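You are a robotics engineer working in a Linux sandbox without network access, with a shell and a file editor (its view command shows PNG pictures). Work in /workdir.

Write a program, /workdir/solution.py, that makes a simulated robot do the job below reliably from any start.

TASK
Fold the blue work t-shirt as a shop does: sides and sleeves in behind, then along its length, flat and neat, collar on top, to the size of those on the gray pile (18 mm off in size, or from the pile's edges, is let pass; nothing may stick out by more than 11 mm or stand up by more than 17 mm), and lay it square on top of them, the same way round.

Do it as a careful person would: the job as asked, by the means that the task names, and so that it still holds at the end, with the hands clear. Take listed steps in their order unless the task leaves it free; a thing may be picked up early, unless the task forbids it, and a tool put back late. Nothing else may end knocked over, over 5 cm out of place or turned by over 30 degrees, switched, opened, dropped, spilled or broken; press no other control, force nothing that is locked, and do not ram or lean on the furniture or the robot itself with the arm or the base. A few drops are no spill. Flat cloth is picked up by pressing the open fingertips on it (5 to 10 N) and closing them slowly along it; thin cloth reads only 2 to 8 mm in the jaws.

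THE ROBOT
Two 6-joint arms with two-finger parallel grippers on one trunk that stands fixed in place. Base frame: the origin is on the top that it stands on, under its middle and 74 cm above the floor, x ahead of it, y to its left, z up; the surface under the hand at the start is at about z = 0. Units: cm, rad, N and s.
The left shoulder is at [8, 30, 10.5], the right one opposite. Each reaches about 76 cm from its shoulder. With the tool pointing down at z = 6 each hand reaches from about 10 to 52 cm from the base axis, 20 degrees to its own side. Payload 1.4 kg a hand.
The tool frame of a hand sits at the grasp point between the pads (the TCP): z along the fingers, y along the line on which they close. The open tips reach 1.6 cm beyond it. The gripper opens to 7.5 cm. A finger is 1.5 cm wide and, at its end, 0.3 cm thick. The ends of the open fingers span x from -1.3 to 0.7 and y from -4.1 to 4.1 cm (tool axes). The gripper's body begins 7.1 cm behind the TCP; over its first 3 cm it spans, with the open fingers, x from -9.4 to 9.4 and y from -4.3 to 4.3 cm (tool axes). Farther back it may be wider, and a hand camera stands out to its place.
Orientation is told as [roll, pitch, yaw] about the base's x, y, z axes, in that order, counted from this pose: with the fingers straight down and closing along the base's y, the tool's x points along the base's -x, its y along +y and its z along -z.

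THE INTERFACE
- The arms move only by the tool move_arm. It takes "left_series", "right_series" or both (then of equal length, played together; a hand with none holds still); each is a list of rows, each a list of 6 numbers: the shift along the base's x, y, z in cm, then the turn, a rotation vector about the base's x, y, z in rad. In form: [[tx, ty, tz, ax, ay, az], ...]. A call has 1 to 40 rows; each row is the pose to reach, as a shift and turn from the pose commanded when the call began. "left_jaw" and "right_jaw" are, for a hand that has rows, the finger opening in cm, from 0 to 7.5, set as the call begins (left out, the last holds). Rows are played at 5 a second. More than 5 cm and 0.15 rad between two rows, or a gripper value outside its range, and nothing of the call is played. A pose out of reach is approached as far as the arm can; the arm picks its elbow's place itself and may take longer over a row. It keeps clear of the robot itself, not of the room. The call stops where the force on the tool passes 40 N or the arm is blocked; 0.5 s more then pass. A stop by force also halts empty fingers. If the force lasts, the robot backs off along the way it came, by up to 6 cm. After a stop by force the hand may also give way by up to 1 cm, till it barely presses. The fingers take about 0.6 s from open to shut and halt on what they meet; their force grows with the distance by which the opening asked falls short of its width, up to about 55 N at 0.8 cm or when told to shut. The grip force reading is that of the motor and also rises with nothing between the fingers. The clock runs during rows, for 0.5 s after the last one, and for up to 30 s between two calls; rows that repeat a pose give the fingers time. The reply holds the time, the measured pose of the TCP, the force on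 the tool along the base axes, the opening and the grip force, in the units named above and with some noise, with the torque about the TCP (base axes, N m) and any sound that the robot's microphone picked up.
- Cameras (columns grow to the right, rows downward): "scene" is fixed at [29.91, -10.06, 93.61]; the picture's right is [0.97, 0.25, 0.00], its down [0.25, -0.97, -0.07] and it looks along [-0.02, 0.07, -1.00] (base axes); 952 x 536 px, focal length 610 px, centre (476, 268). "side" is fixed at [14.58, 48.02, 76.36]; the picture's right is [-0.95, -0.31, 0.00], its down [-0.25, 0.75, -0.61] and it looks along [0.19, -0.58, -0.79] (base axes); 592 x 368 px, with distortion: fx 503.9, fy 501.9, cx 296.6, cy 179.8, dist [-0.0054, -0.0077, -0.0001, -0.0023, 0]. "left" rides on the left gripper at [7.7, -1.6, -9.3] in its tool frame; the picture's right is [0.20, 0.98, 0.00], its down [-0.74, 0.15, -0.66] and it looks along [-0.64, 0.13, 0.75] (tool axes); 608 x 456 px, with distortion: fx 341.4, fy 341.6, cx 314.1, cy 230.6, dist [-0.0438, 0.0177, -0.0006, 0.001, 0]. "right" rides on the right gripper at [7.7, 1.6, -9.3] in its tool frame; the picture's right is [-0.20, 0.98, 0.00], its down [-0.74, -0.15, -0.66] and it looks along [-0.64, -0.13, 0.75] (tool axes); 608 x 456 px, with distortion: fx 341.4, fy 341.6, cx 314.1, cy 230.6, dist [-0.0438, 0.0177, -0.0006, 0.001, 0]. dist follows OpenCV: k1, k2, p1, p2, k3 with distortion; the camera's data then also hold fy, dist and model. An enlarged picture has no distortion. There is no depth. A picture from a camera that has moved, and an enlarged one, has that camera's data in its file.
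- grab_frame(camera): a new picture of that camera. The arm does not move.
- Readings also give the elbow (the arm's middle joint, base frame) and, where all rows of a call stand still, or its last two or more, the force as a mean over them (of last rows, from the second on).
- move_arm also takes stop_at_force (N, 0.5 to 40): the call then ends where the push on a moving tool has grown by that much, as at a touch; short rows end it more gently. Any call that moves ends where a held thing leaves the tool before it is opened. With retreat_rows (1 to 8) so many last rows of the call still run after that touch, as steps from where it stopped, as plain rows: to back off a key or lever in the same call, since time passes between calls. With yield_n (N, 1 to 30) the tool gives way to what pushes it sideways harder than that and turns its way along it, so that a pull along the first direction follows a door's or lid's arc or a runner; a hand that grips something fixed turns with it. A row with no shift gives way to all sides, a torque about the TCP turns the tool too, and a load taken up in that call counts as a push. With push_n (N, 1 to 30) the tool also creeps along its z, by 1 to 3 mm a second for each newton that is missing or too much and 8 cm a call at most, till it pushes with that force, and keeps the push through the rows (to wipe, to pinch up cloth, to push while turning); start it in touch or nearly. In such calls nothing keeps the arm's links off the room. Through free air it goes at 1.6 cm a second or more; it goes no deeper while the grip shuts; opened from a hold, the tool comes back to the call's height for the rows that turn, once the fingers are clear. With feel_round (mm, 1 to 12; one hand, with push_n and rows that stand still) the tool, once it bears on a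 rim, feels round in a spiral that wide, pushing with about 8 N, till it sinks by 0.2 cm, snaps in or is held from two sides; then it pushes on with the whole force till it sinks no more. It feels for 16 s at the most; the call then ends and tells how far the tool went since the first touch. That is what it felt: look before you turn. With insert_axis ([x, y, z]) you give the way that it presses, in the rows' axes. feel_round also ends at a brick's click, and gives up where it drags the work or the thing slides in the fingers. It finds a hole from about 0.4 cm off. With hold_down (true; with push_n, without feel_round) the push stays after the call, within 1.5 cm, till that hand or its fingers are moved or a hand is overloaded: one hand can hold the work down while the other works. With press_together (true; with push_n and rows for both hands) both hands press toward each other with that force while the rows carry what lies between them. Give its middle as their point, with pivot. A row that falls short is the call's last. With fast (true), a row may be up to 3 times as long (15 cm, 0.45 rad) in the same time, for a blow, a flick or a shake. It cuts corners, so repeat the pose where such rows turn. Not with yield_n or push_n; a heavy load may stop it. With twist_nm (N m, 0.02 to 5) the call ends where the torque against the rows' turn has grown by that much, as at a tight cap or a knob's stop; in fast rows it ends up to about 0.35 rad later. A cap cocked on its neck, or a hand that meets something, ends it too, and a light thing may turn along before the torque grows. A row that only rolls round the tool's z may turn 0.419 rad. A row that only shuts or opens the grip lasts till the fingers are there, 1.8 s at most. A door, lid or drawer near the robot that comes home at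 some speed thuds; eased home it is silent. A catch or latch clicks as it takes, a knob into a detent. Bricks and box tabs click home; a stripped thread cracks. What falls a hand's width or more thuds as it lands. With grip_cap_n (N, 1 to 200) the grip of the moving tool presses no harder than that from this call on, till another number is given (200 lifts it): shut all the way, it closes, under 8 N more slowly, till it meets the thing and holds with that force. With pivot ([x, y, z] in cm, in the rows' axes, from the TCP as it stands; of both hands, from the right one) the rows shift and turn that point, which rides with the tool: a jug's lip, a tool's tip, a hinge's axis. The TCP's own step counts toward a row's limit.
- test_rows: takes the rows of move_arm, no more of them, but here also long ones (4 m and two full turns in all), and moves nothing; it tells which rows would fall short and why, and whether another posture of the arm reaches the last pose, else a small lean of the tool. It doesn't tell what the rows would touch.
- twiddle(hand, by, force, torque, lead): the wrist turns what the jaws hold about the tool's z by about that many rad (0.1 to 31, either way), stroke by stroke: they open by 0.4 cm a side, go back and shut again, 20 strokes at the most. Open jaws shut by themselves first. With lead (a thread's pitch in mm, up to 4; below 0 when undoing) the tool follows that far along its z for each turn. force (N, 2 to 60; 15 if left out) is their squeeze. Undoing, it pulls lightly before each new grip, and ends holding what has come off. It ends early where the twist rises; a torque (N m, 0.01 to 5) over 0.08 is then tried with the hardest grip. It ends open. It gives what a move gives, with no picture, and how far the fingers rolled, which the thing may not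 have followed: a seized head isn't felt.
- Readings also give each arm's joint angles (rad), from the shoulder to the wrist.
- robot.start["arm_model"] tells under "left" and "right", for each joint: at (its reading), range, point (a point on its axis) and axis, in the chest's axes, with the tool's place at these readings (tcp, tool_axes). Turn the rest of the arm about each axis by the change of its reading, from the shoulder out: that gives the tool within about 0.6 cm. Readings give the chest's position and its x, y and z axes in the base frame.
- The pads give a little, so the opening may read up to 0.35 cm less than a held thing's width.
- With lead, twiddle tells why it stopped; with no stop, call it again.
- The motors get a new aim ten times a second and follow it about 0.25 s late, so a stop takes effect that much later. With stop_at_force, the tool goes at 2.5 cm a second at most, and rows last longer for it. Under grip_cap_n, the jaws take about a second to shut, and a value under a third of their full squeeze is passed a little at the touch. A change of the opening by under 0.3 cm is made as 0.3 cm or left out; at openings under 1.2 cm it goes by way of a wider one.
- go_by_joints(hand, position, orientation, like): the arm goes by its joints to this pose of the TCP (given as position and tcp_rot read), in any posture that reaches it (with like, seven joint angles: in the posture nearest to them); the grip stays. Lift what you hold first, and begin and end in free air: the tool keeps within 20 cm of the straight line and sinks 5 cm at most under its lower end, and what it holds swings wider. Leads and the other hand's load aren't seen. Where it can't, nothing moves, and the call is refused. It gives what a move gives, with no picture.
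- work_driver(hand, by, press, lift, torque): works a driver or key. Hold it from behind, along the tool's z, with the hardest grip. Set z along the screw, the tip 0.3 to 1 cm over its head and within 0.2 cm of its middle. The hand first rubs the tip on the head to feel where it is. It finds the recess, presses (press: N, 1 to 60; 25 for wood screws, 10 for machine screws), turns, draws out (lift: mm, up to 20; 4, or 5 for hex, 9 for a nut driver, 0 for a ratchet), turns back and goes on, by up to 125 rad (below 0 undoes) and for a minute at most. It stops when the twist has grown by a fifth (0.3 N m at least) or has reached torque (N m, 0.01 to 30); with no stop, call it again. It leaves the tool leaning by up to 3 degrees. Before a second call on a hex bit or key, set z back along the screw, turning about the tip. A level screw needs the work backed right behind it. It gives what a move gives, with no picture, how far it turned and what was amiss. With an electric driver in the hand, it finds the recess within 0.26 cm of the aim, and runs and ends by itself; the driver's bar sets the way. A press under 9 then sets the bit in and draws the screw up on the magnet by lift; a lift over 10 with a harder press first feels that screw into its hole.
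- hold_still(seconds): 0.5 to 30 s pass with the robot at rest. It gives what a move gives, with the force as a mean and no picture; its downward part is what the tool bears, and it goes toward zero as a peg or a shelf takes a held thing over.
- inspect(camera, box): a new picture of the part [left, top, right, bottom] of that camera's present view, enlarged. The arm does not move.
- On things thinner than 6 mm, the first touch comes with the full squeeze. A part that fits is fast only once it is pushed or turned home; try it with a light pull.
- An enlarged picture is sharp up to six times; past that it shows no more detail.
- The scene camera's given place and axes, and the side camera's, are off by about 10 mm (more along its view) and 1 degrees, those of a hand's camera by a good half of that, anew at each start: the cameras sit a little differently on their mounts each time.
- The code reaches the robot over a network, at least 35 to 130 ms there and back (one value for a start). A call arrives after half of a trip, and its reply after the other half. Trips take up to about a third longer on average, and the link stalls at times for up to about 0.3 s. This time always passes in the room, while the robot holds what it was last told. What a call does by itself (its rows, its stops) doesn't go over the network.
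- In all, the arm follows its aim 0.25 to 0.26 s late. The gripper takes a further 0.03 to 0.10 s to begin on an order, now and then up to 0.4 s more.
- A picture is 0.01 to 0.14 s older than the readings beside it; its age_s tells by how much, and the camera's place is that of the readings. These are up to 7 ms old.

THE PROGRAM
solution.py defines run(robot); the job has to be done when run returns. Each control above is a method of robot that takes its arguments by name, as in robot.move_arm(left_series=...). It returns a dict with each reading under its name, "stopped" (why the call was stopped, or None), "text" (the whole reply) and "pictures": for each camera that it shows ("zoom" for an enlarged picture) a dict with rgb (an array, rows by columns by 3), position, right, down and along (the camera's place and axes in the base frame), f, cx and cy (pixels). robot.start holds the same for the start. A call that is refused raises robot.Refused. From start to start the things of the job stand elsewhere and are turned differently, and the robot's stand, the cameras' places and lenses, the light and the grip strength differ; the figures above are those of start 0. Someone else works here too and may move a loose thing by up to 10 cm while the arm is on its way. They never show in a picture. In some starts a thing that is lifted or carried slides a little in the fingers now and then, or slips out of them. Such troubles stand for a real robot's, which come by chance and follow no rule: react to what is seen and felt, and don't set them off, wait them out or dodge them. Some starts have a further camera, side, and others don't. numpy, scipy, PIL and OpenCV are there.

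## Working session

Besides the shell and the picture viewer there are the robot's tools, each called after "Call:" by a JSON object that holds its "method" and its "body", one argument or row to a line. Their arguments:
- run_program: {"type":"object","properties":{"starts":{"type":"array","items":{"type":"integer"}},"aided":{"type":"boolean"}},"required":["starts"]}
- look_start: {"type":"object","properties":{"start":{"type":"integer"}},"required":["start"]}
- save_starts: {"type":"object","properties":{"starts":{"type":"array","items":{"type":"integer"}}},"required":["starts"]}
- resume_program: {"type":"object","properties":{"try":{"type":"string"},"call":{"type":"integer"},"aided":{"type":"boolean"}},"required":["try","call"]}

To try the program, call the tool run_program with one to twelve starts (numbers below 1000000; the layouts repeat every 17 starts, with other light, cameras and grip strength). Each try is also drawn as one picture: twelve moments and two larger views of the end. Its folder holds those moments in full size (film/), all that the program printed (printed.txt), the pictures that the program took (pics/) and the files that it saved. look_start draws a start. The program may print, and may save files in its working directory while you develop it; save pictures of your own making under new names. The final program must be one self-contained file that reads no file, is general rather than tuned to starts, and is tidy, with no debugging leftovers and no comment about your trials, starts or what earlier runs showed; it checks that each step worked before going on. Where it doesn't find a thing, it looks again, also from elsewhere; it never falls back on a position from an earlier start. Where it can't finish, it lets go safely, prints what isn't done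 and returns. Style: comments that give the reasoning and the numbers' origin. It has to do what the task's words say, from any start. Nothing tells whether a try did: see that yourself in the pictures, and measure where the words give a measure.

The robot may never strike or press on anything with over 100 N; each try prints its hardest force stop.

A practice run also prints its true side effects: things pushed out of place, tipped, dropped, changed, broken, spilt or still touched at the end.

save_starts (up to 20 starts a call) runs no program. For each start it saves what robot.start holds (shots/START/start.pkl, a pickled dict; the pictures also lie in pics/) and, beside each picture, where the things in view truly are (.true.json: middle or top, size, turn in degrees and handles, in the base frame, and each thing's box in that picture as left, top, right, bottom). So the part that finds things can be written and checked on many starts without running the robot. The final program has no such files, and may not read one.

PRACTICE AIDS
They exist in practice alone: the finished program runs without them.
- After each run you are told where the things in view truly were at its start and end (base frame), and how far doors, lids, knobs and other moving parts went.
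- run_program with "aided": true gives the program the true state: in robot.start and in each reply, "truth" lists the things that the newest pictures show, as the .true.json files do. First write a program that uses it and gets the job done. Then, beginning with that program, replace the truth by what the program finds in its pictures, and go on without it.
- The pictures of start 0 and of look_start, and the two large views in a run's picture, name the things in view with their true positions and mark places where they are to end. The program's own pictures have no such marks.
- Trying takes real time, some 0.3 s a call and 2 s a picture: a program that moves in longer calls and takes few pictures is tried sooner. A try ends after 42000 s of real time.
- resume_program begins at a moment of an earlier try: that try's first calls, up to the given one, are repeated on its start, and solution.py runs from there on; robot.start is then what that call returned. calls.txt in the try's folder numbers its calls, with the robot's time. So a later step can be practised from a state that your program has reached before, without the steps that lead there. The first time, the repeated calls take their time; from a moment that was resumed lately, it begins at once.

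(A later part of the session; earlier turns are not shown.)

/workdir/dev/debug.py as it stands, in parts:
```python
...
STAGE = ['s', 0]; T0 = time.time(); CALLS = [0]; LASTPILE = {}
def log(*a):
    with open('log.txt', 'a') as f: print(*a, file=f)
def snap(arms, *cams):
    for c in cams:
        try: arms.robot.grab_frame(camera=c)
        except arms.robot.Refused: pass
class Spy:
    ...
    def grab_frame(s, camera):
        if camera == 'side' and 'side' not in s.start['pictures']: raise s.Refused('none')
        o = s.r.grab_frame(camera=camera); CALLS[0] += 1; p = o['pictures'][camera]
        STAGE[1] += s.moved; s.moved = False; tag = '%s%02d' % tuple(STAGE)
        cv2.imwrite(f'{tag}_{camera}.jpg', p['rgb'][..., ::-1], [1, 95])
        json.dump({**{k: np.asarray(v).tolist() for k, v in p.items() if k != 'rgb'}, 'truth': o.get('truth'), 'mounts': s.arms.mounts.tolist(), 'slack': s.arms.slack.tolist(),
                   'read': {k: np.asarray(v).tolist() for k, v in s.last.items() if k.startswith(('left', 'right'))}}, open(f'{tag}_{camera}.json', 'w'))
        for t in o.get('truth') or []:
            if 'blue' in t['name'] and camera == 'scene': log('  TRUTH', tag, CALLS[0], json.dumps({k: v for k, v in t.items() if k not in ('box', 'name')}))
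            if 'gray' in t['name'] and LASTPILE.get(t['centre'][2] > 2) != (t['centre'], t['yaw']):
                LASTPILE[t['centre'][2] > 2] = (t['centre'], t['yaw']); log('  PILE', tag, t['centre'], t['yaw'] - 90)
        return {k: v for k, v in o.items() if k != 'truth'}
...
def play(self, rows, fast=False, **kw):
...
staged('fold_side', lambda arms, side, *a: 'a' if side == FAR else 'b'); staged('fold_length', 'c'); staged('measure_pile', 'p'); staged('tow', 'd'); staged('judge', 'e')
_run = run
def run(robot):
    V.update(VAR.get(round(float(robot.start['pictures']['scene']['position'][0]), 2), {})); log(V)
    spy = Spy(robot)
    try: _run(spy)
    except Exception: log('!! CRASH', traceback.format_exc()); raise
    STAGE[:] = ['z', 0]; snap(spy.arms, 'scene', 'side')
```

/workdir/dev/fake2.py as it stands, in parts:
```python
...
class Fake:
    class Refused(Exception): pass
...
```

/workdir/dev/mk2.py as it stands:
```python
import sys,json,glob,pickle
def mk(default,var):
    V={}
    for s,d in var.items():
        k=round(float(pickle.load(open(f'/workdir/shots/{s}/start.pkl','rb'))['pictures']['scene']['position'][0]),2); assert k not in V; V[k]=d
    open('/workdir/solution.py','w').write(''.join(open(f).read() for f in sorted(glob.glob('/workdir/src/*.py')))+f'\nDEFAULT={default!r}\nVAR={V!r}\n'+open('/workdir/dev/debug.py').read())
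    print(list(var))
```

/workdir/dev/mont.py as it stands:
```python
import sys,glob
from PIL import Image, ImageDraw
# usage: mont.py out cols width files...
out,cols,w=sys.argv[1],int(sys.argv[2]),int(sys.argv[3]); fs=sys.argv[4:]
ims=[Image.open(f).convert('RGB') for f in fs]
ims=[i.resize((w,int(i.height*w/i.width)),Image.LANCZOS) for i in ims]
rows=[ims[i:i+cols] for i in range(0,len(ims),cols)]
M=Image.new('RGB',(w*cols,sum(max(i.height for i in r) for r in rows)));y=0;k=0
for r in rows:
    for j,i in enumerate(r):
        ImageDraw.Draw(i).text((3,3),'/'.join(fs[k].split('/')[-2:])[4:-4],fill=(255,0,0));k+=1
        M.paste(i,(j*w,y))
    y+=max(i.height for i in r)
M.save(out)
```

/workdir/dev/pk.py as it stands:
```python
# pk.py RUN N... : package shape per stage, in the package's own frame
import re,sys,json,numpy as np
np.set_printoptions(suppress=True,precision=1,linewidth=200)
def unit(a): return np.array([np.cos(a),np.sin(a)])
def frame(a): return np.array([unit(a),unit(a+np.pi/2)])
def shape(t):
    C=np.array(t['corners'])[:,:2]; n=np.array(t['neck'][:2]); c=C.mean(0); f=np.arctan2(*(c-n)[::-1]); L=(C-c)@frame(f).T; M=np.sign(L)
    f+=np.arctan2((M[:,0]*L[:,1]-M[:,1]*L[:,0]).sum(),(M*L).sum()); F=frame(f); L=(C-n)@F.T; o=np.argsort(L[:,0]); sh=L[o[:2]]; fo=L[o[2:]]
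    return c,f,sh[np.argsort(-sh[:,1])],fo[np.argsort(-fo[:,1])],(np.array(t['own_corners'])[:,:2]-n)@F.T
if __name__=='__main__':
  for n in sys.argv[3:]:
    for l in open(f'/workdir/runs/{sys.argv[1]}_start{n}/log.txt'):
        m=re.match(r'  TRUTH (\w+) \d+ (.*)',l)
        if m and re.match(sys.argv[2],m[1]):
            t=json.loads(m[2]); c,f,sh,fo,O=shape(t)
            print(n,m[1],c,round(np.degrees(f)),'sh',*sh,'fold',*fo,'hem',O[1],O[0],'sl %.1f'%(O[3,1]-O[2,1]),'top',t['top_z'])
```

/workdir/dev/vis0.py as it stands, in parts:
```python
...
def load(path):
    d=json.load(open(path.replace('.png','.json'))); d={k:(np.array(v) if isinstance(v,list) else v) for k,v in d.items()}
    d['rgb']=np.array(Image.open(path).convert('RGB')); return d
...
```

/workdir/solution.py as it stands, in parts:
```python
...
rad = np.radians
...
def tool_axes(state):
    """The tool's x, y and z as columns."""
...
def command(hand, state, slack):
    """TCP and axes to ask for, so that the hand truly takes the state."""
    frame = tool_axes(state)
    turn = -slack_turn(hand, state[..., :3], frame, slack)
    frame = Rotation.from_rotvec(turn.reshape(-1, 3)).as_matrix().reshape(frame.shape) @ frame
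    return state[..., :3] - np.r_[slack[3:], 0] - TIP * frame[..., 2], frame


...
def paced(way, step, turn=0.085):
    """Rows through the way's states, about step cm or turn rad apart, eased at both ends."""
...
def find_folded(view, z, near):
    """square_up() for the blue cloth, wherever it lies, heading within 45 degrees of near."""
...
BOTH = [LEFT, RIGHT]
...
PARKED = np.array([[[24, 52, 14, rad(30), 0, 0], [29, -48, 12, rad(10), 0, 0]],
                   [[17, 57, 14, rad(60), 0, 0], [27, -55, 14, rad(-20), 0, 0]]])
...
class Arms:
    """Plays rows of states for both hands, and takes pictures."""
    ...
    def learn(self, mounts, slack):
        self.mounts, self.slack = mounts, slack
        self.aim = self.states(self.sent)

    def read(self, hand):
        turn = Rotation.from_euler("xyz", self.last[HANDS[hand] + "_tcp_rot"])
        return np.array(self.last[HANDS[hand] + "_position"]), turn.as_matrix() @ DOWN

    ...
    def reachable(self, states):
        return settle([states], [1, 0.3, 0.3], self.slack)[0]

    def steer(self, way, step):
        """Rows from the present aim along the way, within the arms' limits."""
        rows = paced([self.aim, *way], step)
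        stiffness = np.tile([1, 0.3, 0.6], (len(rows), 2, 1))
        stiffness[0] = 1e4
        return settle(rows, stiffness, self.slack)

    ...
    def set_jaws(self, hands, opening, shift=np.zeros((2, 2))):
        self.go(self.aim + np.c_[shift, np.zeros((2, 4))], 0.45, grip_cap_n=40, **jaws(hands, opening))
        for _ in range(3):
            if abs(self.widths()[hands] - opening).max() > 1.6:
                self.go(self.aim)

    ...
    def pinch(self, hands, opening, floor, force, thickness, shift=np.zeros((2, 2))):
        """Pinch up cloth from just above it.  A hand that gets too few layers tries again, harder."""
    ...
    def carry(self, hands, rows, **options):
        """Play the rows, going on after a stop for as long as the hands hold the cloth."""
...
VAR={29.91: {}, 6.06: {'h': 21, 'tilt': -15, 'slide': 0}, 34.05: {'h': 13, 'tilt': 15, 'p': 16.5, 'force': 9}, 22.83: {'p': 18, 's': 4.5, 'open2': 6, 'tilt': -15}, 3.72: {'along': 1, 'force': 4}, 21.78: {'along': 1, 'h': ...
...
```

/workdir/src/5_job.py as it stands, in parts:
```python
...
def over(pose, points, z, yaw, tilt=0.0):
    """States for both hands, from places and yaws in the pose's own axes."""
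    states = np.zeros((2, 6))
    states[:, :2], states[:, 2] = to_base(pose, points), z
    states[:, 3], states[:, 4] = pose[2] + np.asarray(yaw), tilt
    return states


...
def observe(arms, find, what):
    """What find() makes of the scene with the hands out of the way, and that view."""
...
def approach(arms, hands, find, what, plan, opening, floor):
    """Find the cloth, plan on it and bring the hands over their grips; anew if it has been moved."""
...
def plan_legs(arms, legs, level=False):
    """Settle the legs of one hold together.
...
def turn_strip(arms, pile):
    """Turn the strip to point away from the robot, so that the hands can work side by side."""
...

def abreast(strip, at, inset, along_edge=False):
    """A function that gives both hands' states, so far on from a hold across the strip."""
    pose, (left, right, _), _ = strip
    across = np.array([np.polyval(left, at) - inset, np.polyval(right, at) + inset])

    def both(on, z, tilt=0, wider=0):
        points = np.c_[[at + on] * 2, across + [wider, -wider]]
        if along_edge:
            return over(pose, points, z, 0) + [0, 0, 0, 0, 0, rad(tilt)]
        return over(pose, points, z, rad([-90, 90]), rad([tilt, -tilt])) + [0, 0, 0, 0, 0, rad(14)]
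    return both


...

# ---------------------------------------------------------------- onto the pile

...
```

View /tmp/m.png

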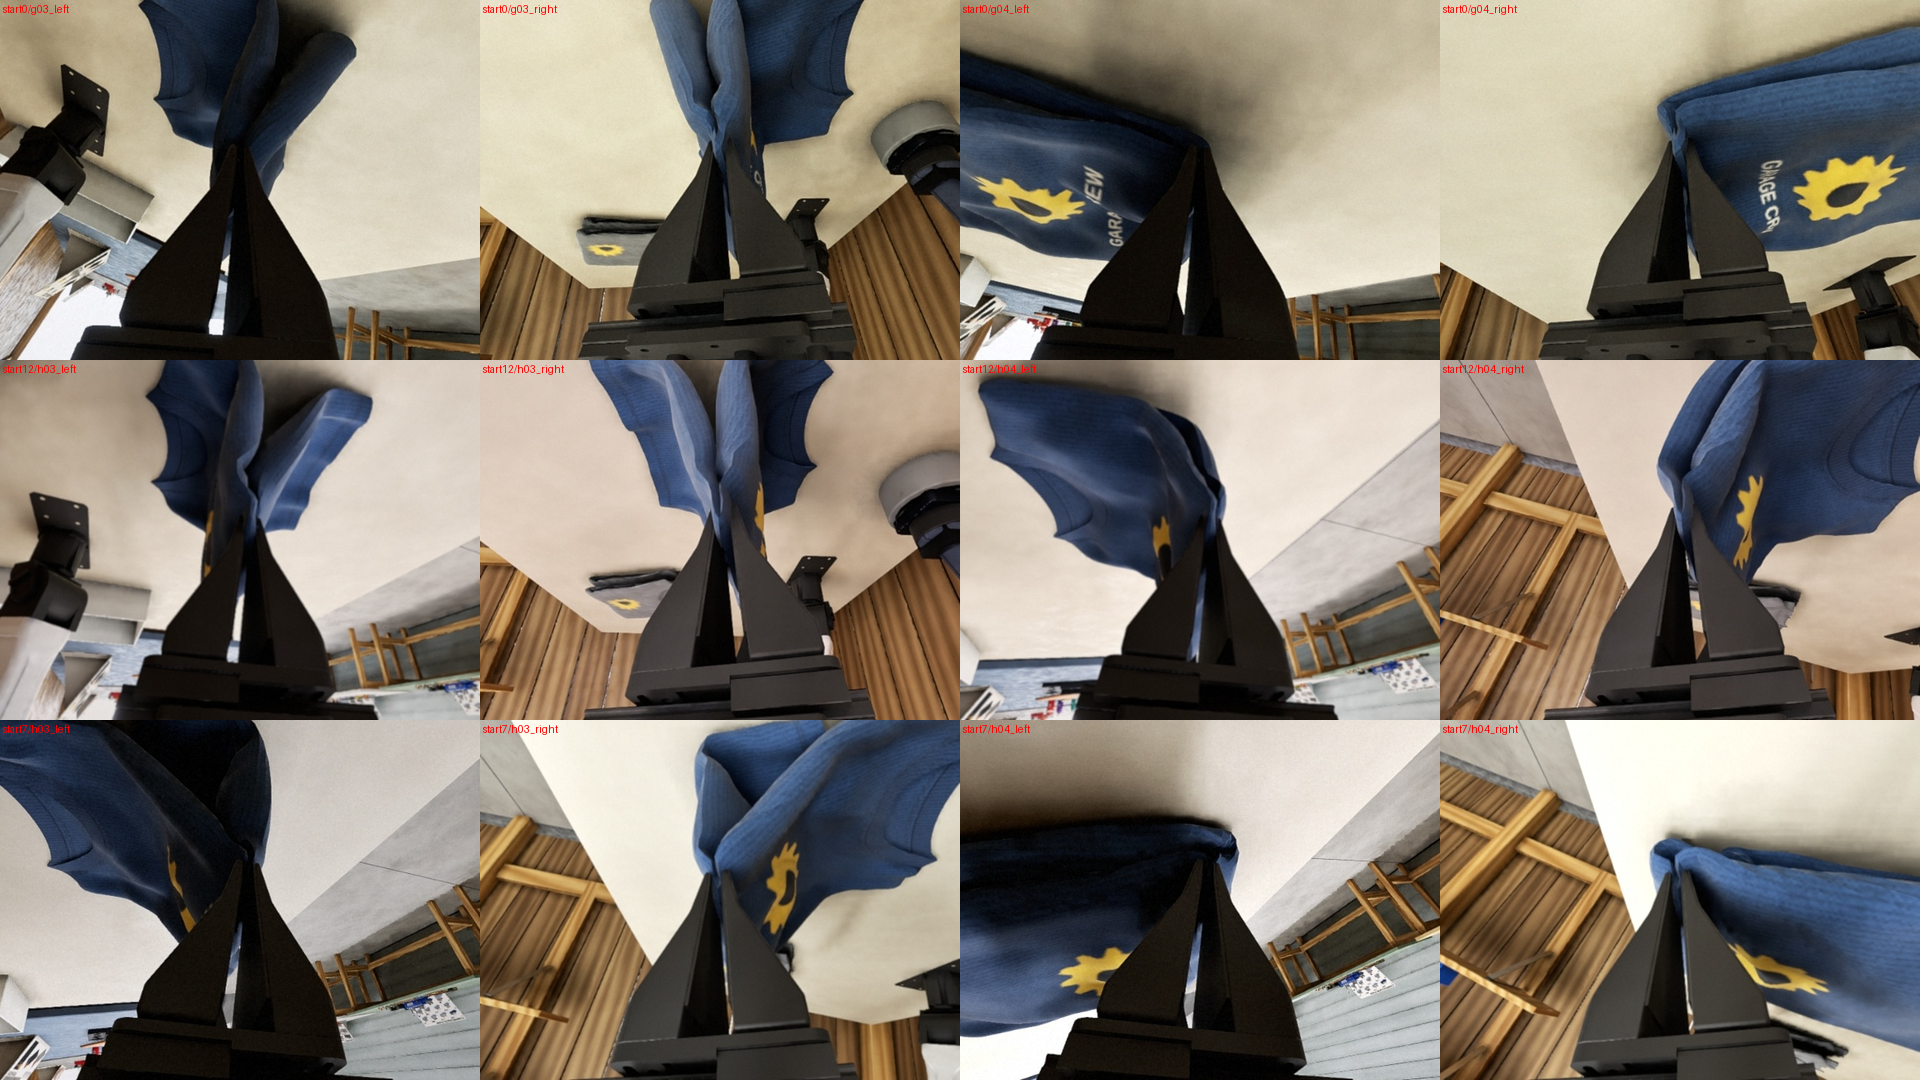

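```bash
cd /workdir; for n in 2 4 5 7 8 10 12; do echo "== $n"; grep -E '^(piles|start|package|DRAG|JUDGE scene|JUDGE above)|PILE .* 3\.1|towed' runs/012_start$n/log.txt | cut -c1-150; python3 dev/pk.py 012 'd0[3-6]|e02' $n | cut -c1-28 | tr '\n' ';'; echo; done; echo; tail -22 runs/012_start9/log.txt | cut -c1-130 | grep -v TRUTH; grep -E '^(package|start)' runs/012_start{9,1}/log.txt; grep -E 'left' runs/012_start1/log.txt | tail -14 | cut -c1-120
```

```text
== 2
  PILE s01 [48.3, 37.5, 3.1] 7.0
piles [47.26 36.86  0.11] [48.17 38.26  0.11] [48.19 38.1   0.12] [47.92 36.95  0.12]
start [26.62 11.83  0.18]
package [27.4  11.24] 7.8172354687997405 21.318710216833768 [22.94 21.01]
  towed [-0.18  0.72] 2.6 51 49
DRAG 22 expected 0.1 seen 2.7 middle [-15.02 -15.1 ]
  towed [-0.59  0.43] 5.6 50 50
DRAG 12 expected -0.7 seen 5.0 middle [-8.08 -9.59]
  towed [-0.69 -0.54] 2.9 52 52
DRAG 5 expected 0.0 seen 2.9 middle [-3.36 -5.04]
  towed [-0.57 -0.81] 5.2 56 56
DRAG 0 expected -0.0 seen 5.2 middle [ 1.11 -1.48]
JUDGE above [ 2.97 -1.07] 4.6 size [26.34 26.33]
2 d03 [36.5 21.6] 12 sh [ 1.;2 d04 [42.6 27.4] 15 sh [ 1.;2 d05 [45.8 32.4] 12 sh [ 0.;2 d06 [49.2 36.6] 13 sh [-0.;2 e02 [50.  36.5] 10 sh [-0.;
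== 4
  PILE s01 [45.8, 37.7, 3.1] -7.0
piles [43.37 37.7  -0.11] [45.27 38.76 -0.09] [45.63 38.57 -0.07] [44.5  37.8  -0.09]
start [26.05 12.27  0.43]
package [26.74 10.78] 18.848971367502223 29.660676444767617 [25.14 22.71]
  towed [-0.54  0.22] 1.6 103 67
DRAG 22 expected 39.0 seen 40.5 middle [-12.13 -17.2 ]
  towed [-1.2  0. ] -3.4 105 71
DRAG 12 expected 27.0 seen 23.6 middle [-10.31  -7.98]
  towed [-0.22  0.17] -3.7 78 53
DRAG 5 expected -0.0 seen -3.7 middle [-3.77 -2.18]
  towed [-0.74 -0.02] 2.1 86 59
DRAG 0 expected -0.0 seen 2.1 middle [-0.31 -0.86]
JUDGE above [ 1.43 -1.27] -1.8 size [30.74 23.99]
JUDGE scene [-0.17 -2.01] 2.3 size [28.5  25.35]
4 d03 [33.4 24.1] 33 sh [ 2.;4 d04 [36.6 32.5] 12 sh [ 2.;4 d05 [43.2 35.5] -6 sh [ 0.;4 d06 [46.5 37.5] -6 sh [ 2.;4 e02 [47.  37.1] -7 sh [ 1.;
== 5
  PILE s01 [41.1, 38.7, 3.1] 12.0
piles [40.95 38.78  0.2 ] [39.66 38.01  0.15] [40.09 38.86  0.13] [40.82 38.75  0.2 ]
start [26.18  9.16  0.64]
package [41.79 -1.78] 12.970908178183798 28.478492882070945 [22.88 23.67]
  towed [-1.12 -0.08] -14.1 92 54
DRAG 22 expected 71.2 seen 57.1 middle [ -9.04 -19.42]
  towed [-1.08 -0.73] -8.2 73 64
DRAG 12 expected 31.7 seen 23.5 middle [-10.17  -8.56]
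  towed [-1.18 -1.06] -0.0 87 72
DRAG 5 expected -0.0 seen -0.0 middle [-4.24 -3.33]
  towed [-0.98 -1.94] -0.3 92 76
DRAG 0 expected 0.0 seen -0.3 middle [-0.09 -0.88]
JUDGE above [ 2.95 -0.68] -15.3 size [29.   25.54]
5 d03 [34.9 20. ] 66 sh [-0.;5 d04 [32.8 30.5] 30 sh [-0.;5 d05 [39.4 36.8] 6 sh [1.8 ;5 d06 [41.6 39.2] 8 sh [-0.1;5 e02 [42.7 38.4] 4 sh [-0.6;
== 7
  PILE s01 [44.1, 41.0, 3.1] 19.0
piles [43.51 40.84  0.32] [43.77 41.76  0.32] [44.18 41.77  0.36] [44.18 41.08  0.33]
start [28.48 11.61  0.36]
package [29.84 11.62] 20.439745150288182 27.789067507850568 [21.48 18.94]
  towed [ 0.14 -0.38] 0.6 77 77
DRAG 22 expected 19.1 seen 19.7 middle [-15.74 -15.07]
  PILE d04 [44.2, 41.4, 3.1] 18.0
  towed [-0.38 -1.01] -0.5 78 68
DRAG 12 expected 18.3 seen 17.8 middle [-10.77  -7.03]
  PILE d05 [45.3, 42.9, 3.1] 15.0
  towed [-0.51 -1.03] -2.7 68 49
DRAG 5 expected 0.0 seen -2.7 middle [-4.86 -2.3 ]
  towed [-0.39 -1.17] -0.6 62 47
DRAG 0 expected 0.0 seen -0.6 middle [-0.21 -0.18]
JUDGE above [ 1.39 -0.48] -7.5 size [29.07 20.97]
JUDGE scene [ 0.05 -0.24] -6.3 size [27.99 20.84]
7 d03 [35.2 22.2] 39 sh [1.1;7 d04 [36.8 31.4] 33 sh [1.4;7 d05 [40.7 37.3] 15 sh [-0.;7 d06 [43.8 40.6] 17 sh [0.1;7 e02 [44.3 40.6] 15 sh [-0.;
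== 8
  PILE s01 [44.6, 41.4, 3.1] 28.0
piles [44.38 40.79  0.48] [43.56 42.36  0.47] [43.78 41.85  0.43] [44.44 40.82  0.48]
start [30.2  10.68  0.43]
package [31.56 10.5 ] 22.620155643435552 26.735044846160406 [22.17 18.86]
  towed [-0.95  1.  ] -2.6 81 77
DRAG 22 expected 17.5 seen 14.9 middle [-16.67 -13.06]
  towed [-1.21 -0.42] -2.0 86 72
DRAG 12 expected 6.6 seen 4.6 middle [-11.09  -7.8 ]
  PILE d05 [45.0, 42.1, 3.1] 28.0
  towed [-1.13 -0.68] 1.4 83 78
DRAG 5 expected 0.0 seen 1.4 middle [-4.02 -3.44]
  towed [-0.57 -1.42] 1.7 80 80
DRAG 0 expected 0.0 seen 1.7 middle [ 0.27 -1.2 ]
JUDGE above [ 2.15 -1.24] -1.4 size [28.66 21.74]
JUDGE scene [ 1.51 -1.24] -1.2 size [29.27 23.46]
8 d03 [35.8 22.9] 42 sh [ 1.;8 d04 [38.8 30.6] 33 sh [1.1;8 d05 [42.7 37.3] 27 sh [-0.;8 d06 [45.2 41.4] 28 sh [1.2;8 e02 [45.9 41.6] 25 sh [0.8;
== 10
  PILE s01 [36.2, 38.5, 3.1] -22.0
piles [37.01 38.18 -0.42] [34.33 40.31 -0.39] [35.78 39.23 -0.46] [36.76 38.42 -0.42]
start [24.09 14.91  1.15]
package [46.85  1.25] 18.478913341378657 25.266015952638234 [25.14 18.64]
  towed [-0.97 -0.56] -15.8 49 19
DRAG 22 expected 124.7 seen 108.8 middle [ -0.87 -15.  ]
  towed [-0.22 -0.15] -12.5 48 38
DRAG 12 expected 97.6 seen 85.1 middle [-9.7  -9.49]
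  PILE d05 [37.4, 37.7, 3.1] -34.0
  towed [-0.45  0.78] -1.7 41 30
DRAG 5 expected 0.0 seen -1.7 middle [-5.05 -1.73]
  towed [-0.55 -0.38] -0.6 43 31
DRAG 0 expected 0.0 seen -0.6 middle [-0.22 -0.05]
JUDGE above [0.58 1.83] -6.9 size [28.32 27.12]
JUDGE scene [-0.44  0.4 ] -2.2 size [24.86 24.88]
10 d03 [28.2 27.1] 67 sh [ 0;10 d04 [22.6 34.5] 59 sh [1.;10 d05 [31.4 40. ] -23 sh [ ;10 d06 [35.6 39.5] -24 sh [ ;10 e02 [36.3 39. ] -27 sh [ ;
== 12
  PILE s01 [41.9, 39.7, 3.1] 15.0
piles [40.91 38.92  0.25] [41.82 40.88  0.24] [41.32 39.94  0.17] [41.11 38.96  0.25]
start [26.42  9.51  0.56]
package [27.43  9.38] 29.2686795889199 25.19305094555543 [22.29 20.07]
  towed [-0.76  1.68] -6.0 79 69
DRAG 22 expected 29.8 seen 23.7 middle [-15.19 -13.85]
  towed [-0.72  0.73] -4.3 71 39
DRAG 12 expected 7.3 seen 3.0 middle [-10.22  -7.76]
  towed [-1.26  0.18] 2.0 62 59
DRAG 5 expected 0.0 seen 2.0 middle [-4.29 -3.92]
  towed [-0.33 -1.02] 0.3 72 62
DRAG 0 expected -0.0 seen 0.3 middle [ 0.63 -1.35]
JUDGE above [ 2.64 -1.43] -3.7 size [27.95 21.62]
JUDGE scene [ 1.77 -0.96] -2.4 size [26.38 22.98]
12 d03 [31.8 23.3] 41 sh [ 1;12 d04 [35.3 30. ] 18 sh [ 1;12 d05 [40.2 34.9] 15 sh [ 0;12 d06 [43.5 38.9] 12 sh [ 1;12 e02 [44.2 38.8] 10 sh [ 1;

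     left [27.98 29.2   3.53] [-24.   1.   0.] err [0.2  0.03 1.11] F [-0.1, 0.1, 8.2] w 0.0
[114] d go<pinch<tow n=1 t=182.3 real=3157 
     left [28.   29.15  3.45] [-24.   1.   1.] err [ 0.22 -0.01  1.45] F [0.5, -0.7, 11.1] w 0.0
[115] d go<set_jaws<pinch n=1 t=184.4 real=3189 
     left [27.68 29.07  3.85] [-24.   0.   0.] err [-0.1  -0.1   1.85] F [1.7, -0.6, 3.0] w 7.48
[116] d go<pinch<tow n=1 t=185.2 real=3203 
     left [27.68 29.09  4.04] [-24.   0.  -0.] err [-0.1  -0.08  0.04] F [-1.9, -0.1, -0.8] w 7.5
[117] d go<press<pinch n=3 t=186.3 real=3224 
     left [28.   29.09  3.24] [-24.   1.   1.] err [ 0.22 -0.08  2.94] F [-0.6, -5.2, 24.6] w 7.44
[118] d go<press<pinch n=1 t=187.1 real=3242 
     left [27.97 29.09  3.43] [-24.   1.   1.] err [ 0.19 -0.08  1.17] F [-1.2, -2.4, 10.8] w 7.48
[119] d go<set_jaws<pinch n=1 t=189.9 real=3294 
     left [28.1  29.31  3.33] [-24.   1.   1.] err [0.32 0.15 1.07] F [0.7, -1.6, 9.1] w 0.0
[120] d go<set_jaws<run n=1 t=192.1 real=3308 
     left [27.77 29.26  3.73] [-24.   1.   0.] err [-0.01  0.1   1.47] F [-1.5, -0.8, 3.3] w 4.98
     right [ 28.95 -47.97  15.04] [10. -0.  3.] err [-0.05  0.03  0.04] F [-1.3, 0.7, -0.7] w 5.04
[121] d travel<run<run n=18 t=196.5 real=3319 
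     left [17.   56.94 13.98] [60.  0.  2.] err [-0.   -0.06 -0.02] F [-0.9, -1.0, -1.5] w 5.0
     right [ 27.06 -54.87  14.02] [-19.  -2.   3.] err [0.06 0.13 0.02] F [-0.6, 2.1, 0.1] w 5.04
  PILE z01 [38.8, 39.2, 3.1] -11.0
  PILE z01 [37.5, 39.3, 1.0] -13.0
runs/012_start9/log.txt:start [26.45 14.14  0.99]
runs/012_start9/log.txt:package [27.64 14.19] 53.927444313667756 25.761248011439637 [21.01 20.08]
runs/012_start1/log.txt:start [26.27 12.23  0.31]
runs/012_start1/log.txt:package [39.75  2.47] 24.173264997155602 24.172747040850545 [24.51 31.04]
     left [44.01 19.6   1.6 ] [-66.  -1.  -1.] err [-0.54 -0.21 -0.4 ] F [-1.5, 0.6, -2.2] w 0.0
     left [44.14 19.63  1.91] [-66.  -0.  -0.] err [-0.4  -0.18 -0.09] F [-0.5, 0.8, -0.4] w 6.76
     left [44.1  19.68  3.73] [-66.  -1.  -0.] err [-0.44 -0.12 -0.27] F [-4.4, 0.9, -1.3] w 6.76
     left [44.47 19.68  0.75] [-66.  -0.   0.] err [-0.08 -0.12  0.45] F [-0.9, -1.2, 0.5] w 6.76
     left [44.51 19.62 -0.12] [-66.  -0.   0.] err [-0.04 -0.18  0.63] F [0.8, -0.6, 3.7] w 6.76
     left [44.34 19.61 -0.11] [-66.  -0.   0.] err [-0.21 -0.19  0.64] F [3.0, -2.3, 2.4] w 0.0
     left [44.25 19.79  1.52] [-66.  -1.  -1.] err [-0.3  -0.01 -0.48] F [-2.4, 0.0, -1.6] w 0.0
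     left [44.35 19.79  1.9 ] [-66.  -0.  -0.] err [-0.19 -0.01 -0.1 ] F [-0.7, 0.4, -1.1] w 7.46
     left [44.34 19.8   3.58] [-66.  -1.  -0.] err [-0.21 -0.   -0.42] F [-2.0, 0.1, -0.9] w 7.46
     left [44.65 19.75  0.67] [-66.  -0.   0.] err [ 0.1  -0.06  0.37] F [-2.5, 1.0, 0.0] w 7.46
     left [44.65 19.74 -0.12] [-66.   0.   0.] err [ 0.11 -0.07  0.99] F [0.9, -1.0, 6.6] w 7.46
     left [44.16 19.54 -0.14] [-66.  -1.   1.] err [-0.39 -0.27  0.97] F [-1.5, -0.3, 3.0] w 0.0
     left [45.9  20.13 -0.03] [-66.   4.   1.] err [1.36 0.32 1.07] F [-0.1, 1.4, 1.6] w 4.99
     left [16.92 56.83 14.  ] [60.  1.  4.] err [-0.08 -0.17  0.  ] F [-0.7, -2.1, -0.8] w 5.02
```

```bash
cd /workdir/runs; python3 ../dev/mont.py /tmp/m.png 3 640 012_start14/s01_scene.jpg 012_start9/d01_scene.jpg 012_start1/d01_scene.jpg 012_start12/e02_scene.jpg 012_start12/e01_left.jpg 012_start12/e02_side.jpg; grep cal 012_start14/log.txt
```

```text
cal 0.9220636663007684 [-0.11  0.65  0.87 -0.56  1.55  1.52] [-0.09 -0.17  0.06  0.15]
```

View /tmp/m.png

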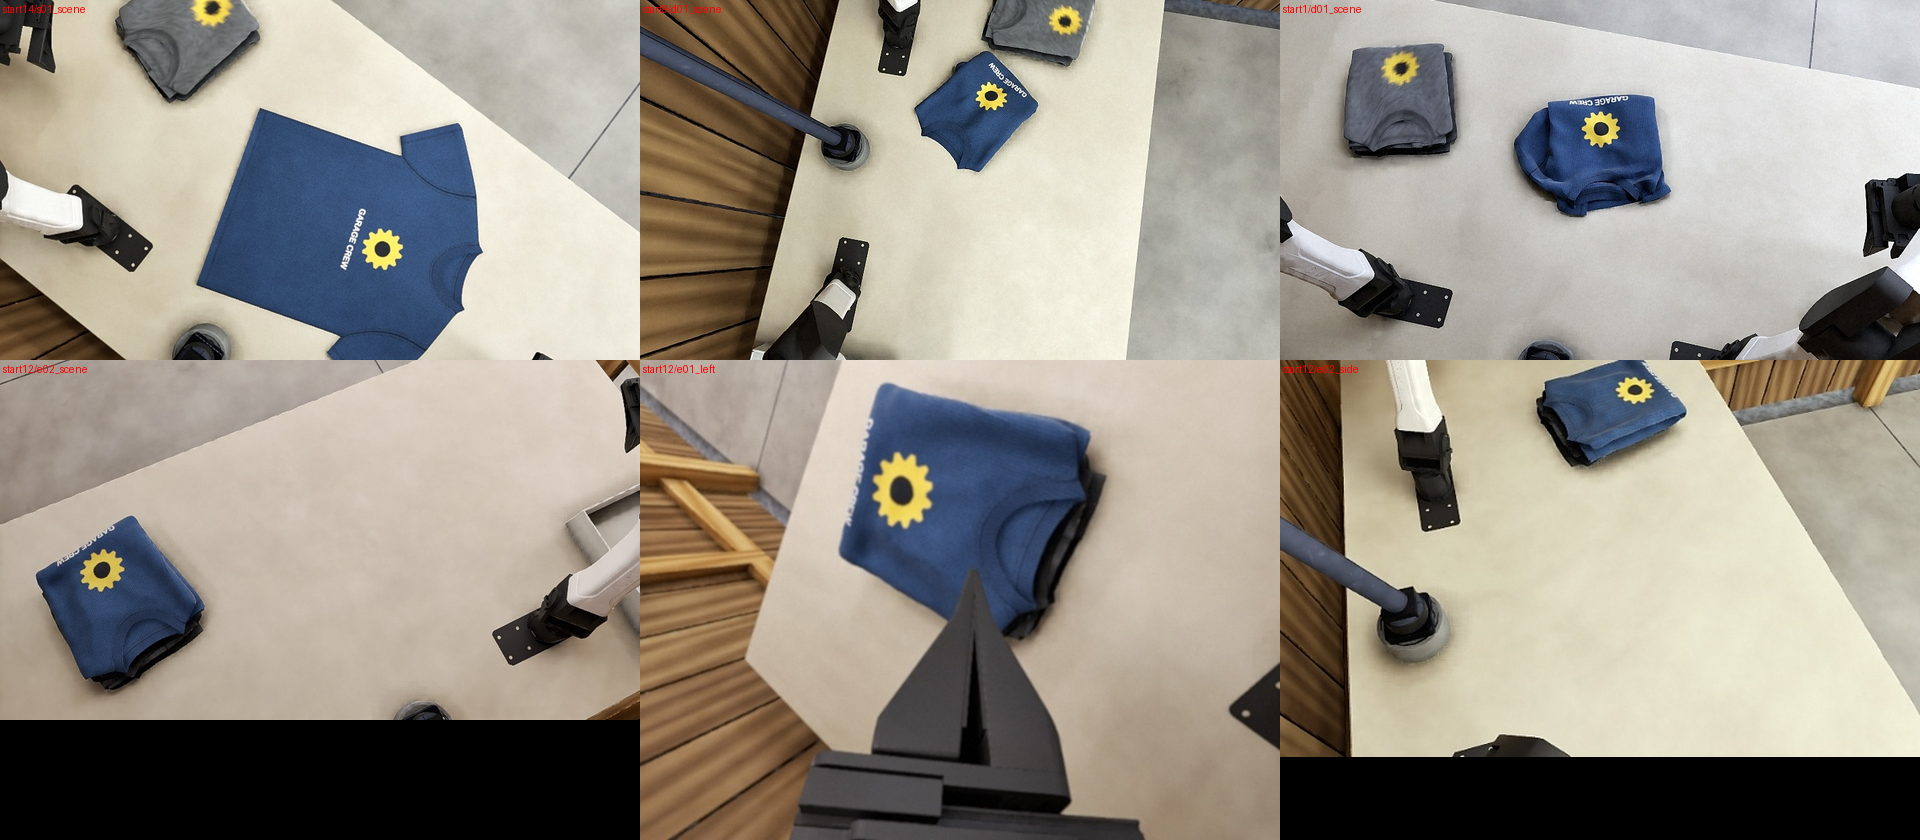

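```bash
cd /workdir; for r in 002_start0 009_start0 010_start0 006_start0 011_start0 012_start0; do echo $r $(grep -oE 't=[0-9.]+ real=[0-9]+' runs/$r/log.txt | tail -1); done; cat runs/012_start0/calls.txt | sed -n '40,66p' | cut -c1-150; grep -E '^\[(4[0-9]|5[0-9])\]' runs/012_start0/log.txt
```

```text
002_start0
009_start0 t=15.2 real=80
010_start0 t=1.7 real=7
006_start0 t=77.5 real=188
011_start0 t=193.8 real=3121
012_start0 t=219.9 real=3550
40 70.5 s grab_frame
41 71.8 s move_arm
42 72.7 s move_arm
43 78.3 s move_arm
44 78.4 s grab_frame
45 79.9 s move_arm
46 85.4 s move_arm
47 85.5 s grab_frame
48 90.3 s move_arm
49 90.4 s grab_frame
50 91.7 s move_arm
51 92.6 s move_arm
52 95.5 s move_arm
53 98.8 s move_arm
54 98.9 s grab_frame
55 99.0 s grab_frame
56 99.1 s grab_frame
57 99.3 s grab_frame
58 102.6 s move_arm
59 102.7 s grab_frame
60 102.9 s grab_frame
61 103.0 s grab_frame
62 103.1 s grab_frame
63 104.3 s move_arm
64 105.6 s move_arm
65 110.2 s move_arm
66 110.3 s grab_frame
[41] c go<press<slide n=3 t=71.8 real=918 
[42] c go<press<slide n=1 t=72.7 real=950 
[43] c slide<turn_strip<fold_length n=25 t=78.3 real=1198 
[45] c slide<turn_strip<fold_length n=4 t=79.9 real=1248 
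[46] g travel<observe<approach n=23 t=85.4 real=1260 
[48] g travel<approach<hold_across n=19 t=90.3 real=1272 
[50] g go<press<pinch n=3 t=91.7 real=1294 
[51] g go<press<pinch n=1 t=92.6 real=1322 
[52] g go<set_jaws<pinch n=1 t=95.5 real=1423 
[53] g carry<hold_across<fold_length n=13 t=98.8 real=1531 
[58] g carry<hold_across<fold_length n=13 t=102.6 real=1676 grep: runs/002_start0/log.txt: No such file or directory
```

```bash
cd /workdir; mkdir -p old/src012; cp src/*.py old/src012/; python3 - <<'E'
s=open('src/5_job.py').read()
a=s.index("def abreast("); b=s.index("# ---------------------------------------------------------------- onto the pile")
new='''def plan_length(arms, strip):
    """Lift the strip by its middle until the hem hangs free, and lay both halves down away from the collar."""
    pose, (left, right, _), _ = strip
    at, h, tilt, lean = V['at'], V['h'], V['tilt'], V['lean']
    across = np.array([np.polyval(left, at) - V['inset'], np.polyval(right, at) + V['inset']])
    top = V['ahead'] - h
    # Each row: forward, up, wider apart, degrees of tilt and of lean.
    path = [[0, 0.5, 0, 0, 14], [-2, 6, 0, 0, 14], [-7, 12.5, 0, 0, 14], [top + 4, h - 1.5, 0, tilt / 2, lean],
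            [top, h, 0, tilt, lean], [top + V['lead'], h - 1.5, 0, tilt, lean], [top + V['lead'] + 6, h - 5.5, 0, tilt, lean],
            [top + 15, 10, 0, V['tilt2'] / 2, 14], [top + 20.5, 4.5, 0, V['tilt2'], 14], [top + 23, 2.6, 0.2, V['tilt2'], 14],
            [top + 25.5, 2, 0.3, V['tilt2'], 14]]
    way = [over(pose, np.c_[[at + on] * 2, across + [wider, -wider]], z, rad([-90, 90]), rad([tilt, -tilt]))
           + [0, 0, 0, 0, 0, rad(lean)] for on, z, wider, tilt, lean in path]
    return plan_legs(arms, [paced(way[:5], V['v1'], 0.12), paced(way[4:], V['v2'], 0.12)])


def fold_length(arms, pile):
    if not RESUME:
        turn_strip(arms, pile)
    STAGE[:] = ['g', 0]
    strip, legs = approach(arms, BOTH, lambda view: find_folded(view, 0.6, 0.2), "the narrowed shirt",
                           lambda strip: plan_length(arms, strip), V['open1'], 0.5)
    log("strip", strip[0], 2 * strip[2], strip[1])
    arms.pinch(BOTH, V['open1'], 0.5, V['press'], V['thick'])
    for leg in legs if V['pause'] else [np.concatenate([legs[0], legs[1][1:]])]:
        arms.carry(BOTH, leg)
        snap(arms, "scene", "left", "right")
    arms.set_jaws(BOTH, 4)
    arms.play(arms.steer([arms.aim - np.c_[3 * tool_axes(arms.aim)[..., 2], np.zeros((2, 3))]], 3))


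'''
s=s[:a]+new+s[b:]
open('src/5_job.py','w').write(s)
d=open('dev/debug.py').read()
d=d[:d.index("_run = run")]+'''_run = run
RESUME = {}
def run(robot):
    spy = Spy(robot)
    if robot.start['t'] > 0.01:
        RESUME.update(RES[min(RES, key=lambda k: abs(k - float(robot.start['pictures']['scene']['position'][0])))]); V.update(RESUME['V']); log(V)
        arms = spy.arms = Arms(spy); arms.learn(np.array(RESUME['mounts']), np.array(RESUME['slack']))
        aim = min((arms.reachable(p) for p in PARKED), key=lambda p: abs(p - arms.aim).max()); arms.aim = aim
        arms.sent = [command(h, aim[h], arms.slack[h]) for h in BOTH]; pile = np.array(RESUME['pile'])
        try: exec(RESUME['code'])
        except GiveUp as e: print('GiveUp', e)
        STAGE[:] = ['z', 0]; snap(arms, 'scene', 'side'); return
    V.update(VAR.get(round(float(robot.start['pictures']['scene']['position'][0]), 2), {})); log(V)
    try: _run(spy)
    except Exception: log('!! CRASH', traceback.format_exc()); raise
    STAGE[:] = ['z', 0]; snap(spy.arms, 'scene', 'side')
'''
d=d.replace("        if camera == 'side' and 'side' not in s.start['pictures']: raise s.Refused('none')\n","        if camera == 'side' and 'side' not in s.start['pictures'] and not RESUME: raise s.Refused('none')\n")
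open('dev/debug.py','w').write(d)
open('dev/mk2.py','w').write('''import sys,json,glob,pickle,re,numpy as np
def mk(default,var={},res={}):
    V={};R={}
    for s,d in var.items():
        k=round(float(pickle.load(open(f'/workdir/shots/{s}/start.pkl','rb'))['pictures']['scene']['position'][0]),2); assert k not in V; V[k]=d
    for run,(code,d) in res.items():
        j=json.load(open(sorted(glob.glob(f'/workdir/runs/{run}/[gpd]0*_scene.json'))[0])); m=re.search(r'PILE \\w+ \\[([-\\d.]+), ([-\\d.]+), 3.\\d\\] ([-\\d.]+)',open(f'/workdir/runs/{run}/log.txt').read())
        R[j['position'][0]]=dict(mounts=j['mounts'],slack=j['slack'],pile=[float(m[1]),float(m[2]),float(m[3])*np.pi/180],code=code,V=d)
    open('/workdir/solution.py','w').write(''.join(open(f).read() for f in sorted(glob.glob('/workdir/src/*.py')))+f'\\nDEFAULT={default!r}\\nVAR={V!r}\\nRES={R!r}\\n'+open('/workdir/dev/debug.py').read())
    print(list(var),list(res))
''')
E
cat > /tmp/mk.py <<'E'
import sys; sys.path.insert(0,'/workdir/dev'); from mk2 import mk
D=dict(half=(9.6,10.2,10.7),f=10,neck=12,inset=1.9,open1=6,at=-.2,h=21,tilt=-15,lean=20,ahead=3.5,lead=2.5,tilt2=5,v1=2.6,v2=2.6,press=8,thick=.3,pause=1,corner=(1.4,1.8),zd=8.5,force=6,slide=0)
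G="fold_length(arms,pile); observe(arms,lambda v:1,'')"
mk(D,{},{
'012_start0':(G,dict()),
'012_start2':(G,dict(h=19.5)),
'012_start4':(G,dict(pause=0,v1=3.5,v2=3.5)),
})
E
python3 /tmp/mk.py; timeout 300 python3 dev/fake2.py 0; grep -A2 'g carry' /tmp/f0/log.txt; grep -h 'TRUTH g01' runs/012_start*/log.txt | cut -c1-20 | tr '\n' ' '; ls -d runs/012_start* | tr '\n' ' '
```

```text
[] ['012_start0', '012_start2', '012_start4']
Not done: laying it square on the pile (the shirt is on the pile, but measures 32.8 by 25.1 cm).
0 t 148 cpu 9.8 JUDGE both [ 4.38 -2.54] 20.7 size [32.83 25.14]
[53] g carry<fold_length<g n=12 t=84.9 real=6 
     left [15.91  3.12 21.  ] [-80. -15.  21.] err [-0. -0.  0.] F [0.2, 0.2, 0.2] w 0.7
     right [ 18.86 -13.48  21.  ] [99. -4. 24.] err [-0.  0.  0.] F [-0.6, 0.5, 0.4] w 0.7
[57] g carry<fold_length<g n=14 t=88.7 real=6 
     left [40.96  7.89  2.  ] [-80.   5.  15.] err [-0. -0.  0.] F [0.2, 0.2, 0.2] w 0.7
     right [44.02 -9.3   2.  ] [100.  -5.  16.] err [-0.  0.  0.] F [-0.6, 0.5, 0.4] w 0.7
  TRUTH g01 47 {"cen   TRUTH g01 47 {"cen   TRUTH g01 47 {"cen   TRUTH g01 47 {"cen   TRUTH g01 47 {"cen   TRUTH g01 47 {"cen   TRUTH g01 47 {"cen   TRUTH g01 47 {"cen   TRUTH g01 49 {"cen runs/012_start0 runs/012_start1 runs/012_start10 runs/012_start12 runs/012_start14 runs/012_start2 runs/012_start3 runs/012_start4 runs/012_start5 runs/012_start7 runs/012_start8 runs/012_start9 
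```

Call:
{"method": "resume_program", "body": {
  "try": "012_start0",
  "call": 47,
  "aided": true
}}

```text
start 0: the program ran to its end; ended at 113 s after 21 calls; force stops 0; side effects: none; picture: runs/013_start0/film.png
truly, at the start (base frame, cm): blue work t-shirt middle [35.4, -9.2, 0.2], its own corners (two of the hem, then the upper outer ends) [[45.9, 20.8, 0.2], [10.8, 10.8, 0.3], [12.5, -28.9, 0.3], [65.3, -13.8, 0.3]], the middle of its top edge [41.6, -30.7, 0.2], 100% lying open; folded gray t-shirt middle [43.9, 37.5, 3.1], turned 80.0 degrees; folded gray t-shirt middle [43.0, 37.9, 1.0], turned 78.0 degrees; white wash tub middle [7.0, -56.0, 3.5], turned 90.0 degrees
truly, at the end (base frame, cm): blue work t-shirt middle [34.0, -3.1, 1.5], its own corners (two of the hem, then the upper outer ends) [[31.3, -8.0, 0.2], [28.8, -1.2, 0.2], [27.4, -6.5, 1.3], [29.8, -1.5, 1.9]], the middle of its top edge [23.1, -7.1, 0.2], 28% lying open; white wash tub middle [7.0, -56.0, 3.5], turned 90.0 degrees; folded gray t-shirt middle [43.9, 37.5, 3.1], turned 80.0 degrees; folded gray t-shirt middle [43.0, 37.9, 1.0], turned 78.0 degrees
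```

Call:
{"method": "resume_program", "body": {
  "try": "012_start2",
  "call": 47,
  "aided": true
}}

```text
start 2: the program ran to its end; ended at 111 s after 21 calls; force stops 0; side effects: none; picture: runs/014_start2/film.png
truly, at the start (base frame, cm): blue work t-shirt middle [38.2, -10.4, 0.2], its own corners (two of the hem, then the upper outer ends) [[52.4, 18.0, 0.2], [16.4, 12.6, 0.3], [13.0, -27.0, 0.3], [67.2, -18.9, 0.3]], the middle of its top edge [41.5, -32.5, 0.2], 100% lying open; folded gray t-shirt middle [48.3, 37.5, 3.1], turned 97.0 degrees; folded gray t-shirt middle [47.1, 36.5, 1.0], turned 94.0 degrees; white wash tub middle [7.0, -56.0, 3.5], turned 90.0 degrees
truly, at the end (base frame, cm): blue work t-shirt middle [35.1, -1.8, 1.5], its own corners (two of the hem, then the upper outer ends) [[33.8, -8.2, 0.1], [31.9, -1.1, 0.1], [28.1, -3.7, 1.3], [30.8, -0.8, 1.1]], the middle of its top edge [24.5, -5.8, 0.2], 27% lying open; white wash tub middle [7.0, -56.0, 3.5], turned 90.0 degrees; folded gray t-shirt middle [48.3, 37.5, 3.1], turned 97.0 degrees; folded gray t-shirt middle [47.1, 36.5, 1.0], turned 94.0 degrees
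```

```bash
cd /workdir; ls -lt --time-style=full-iso runs | head -4; ls -l --time-style=full-iso solution.py
```

```text
total 400
drwxr-xr-x 4 agent agent  4096 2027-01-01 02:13:06.132692287 +0000 014_start2
drwxr-xr-x 4 agent agent  4096 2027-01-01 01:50:34.972752966 +0000 013_start0
drwxr-xr-x 4 agent agent  4096 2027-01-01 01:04:05.572878235 +0000 012_start0
-rw-r--r-- 1 agent agent 62016 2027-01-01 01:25:47.731010636 +0000 solution.py
```

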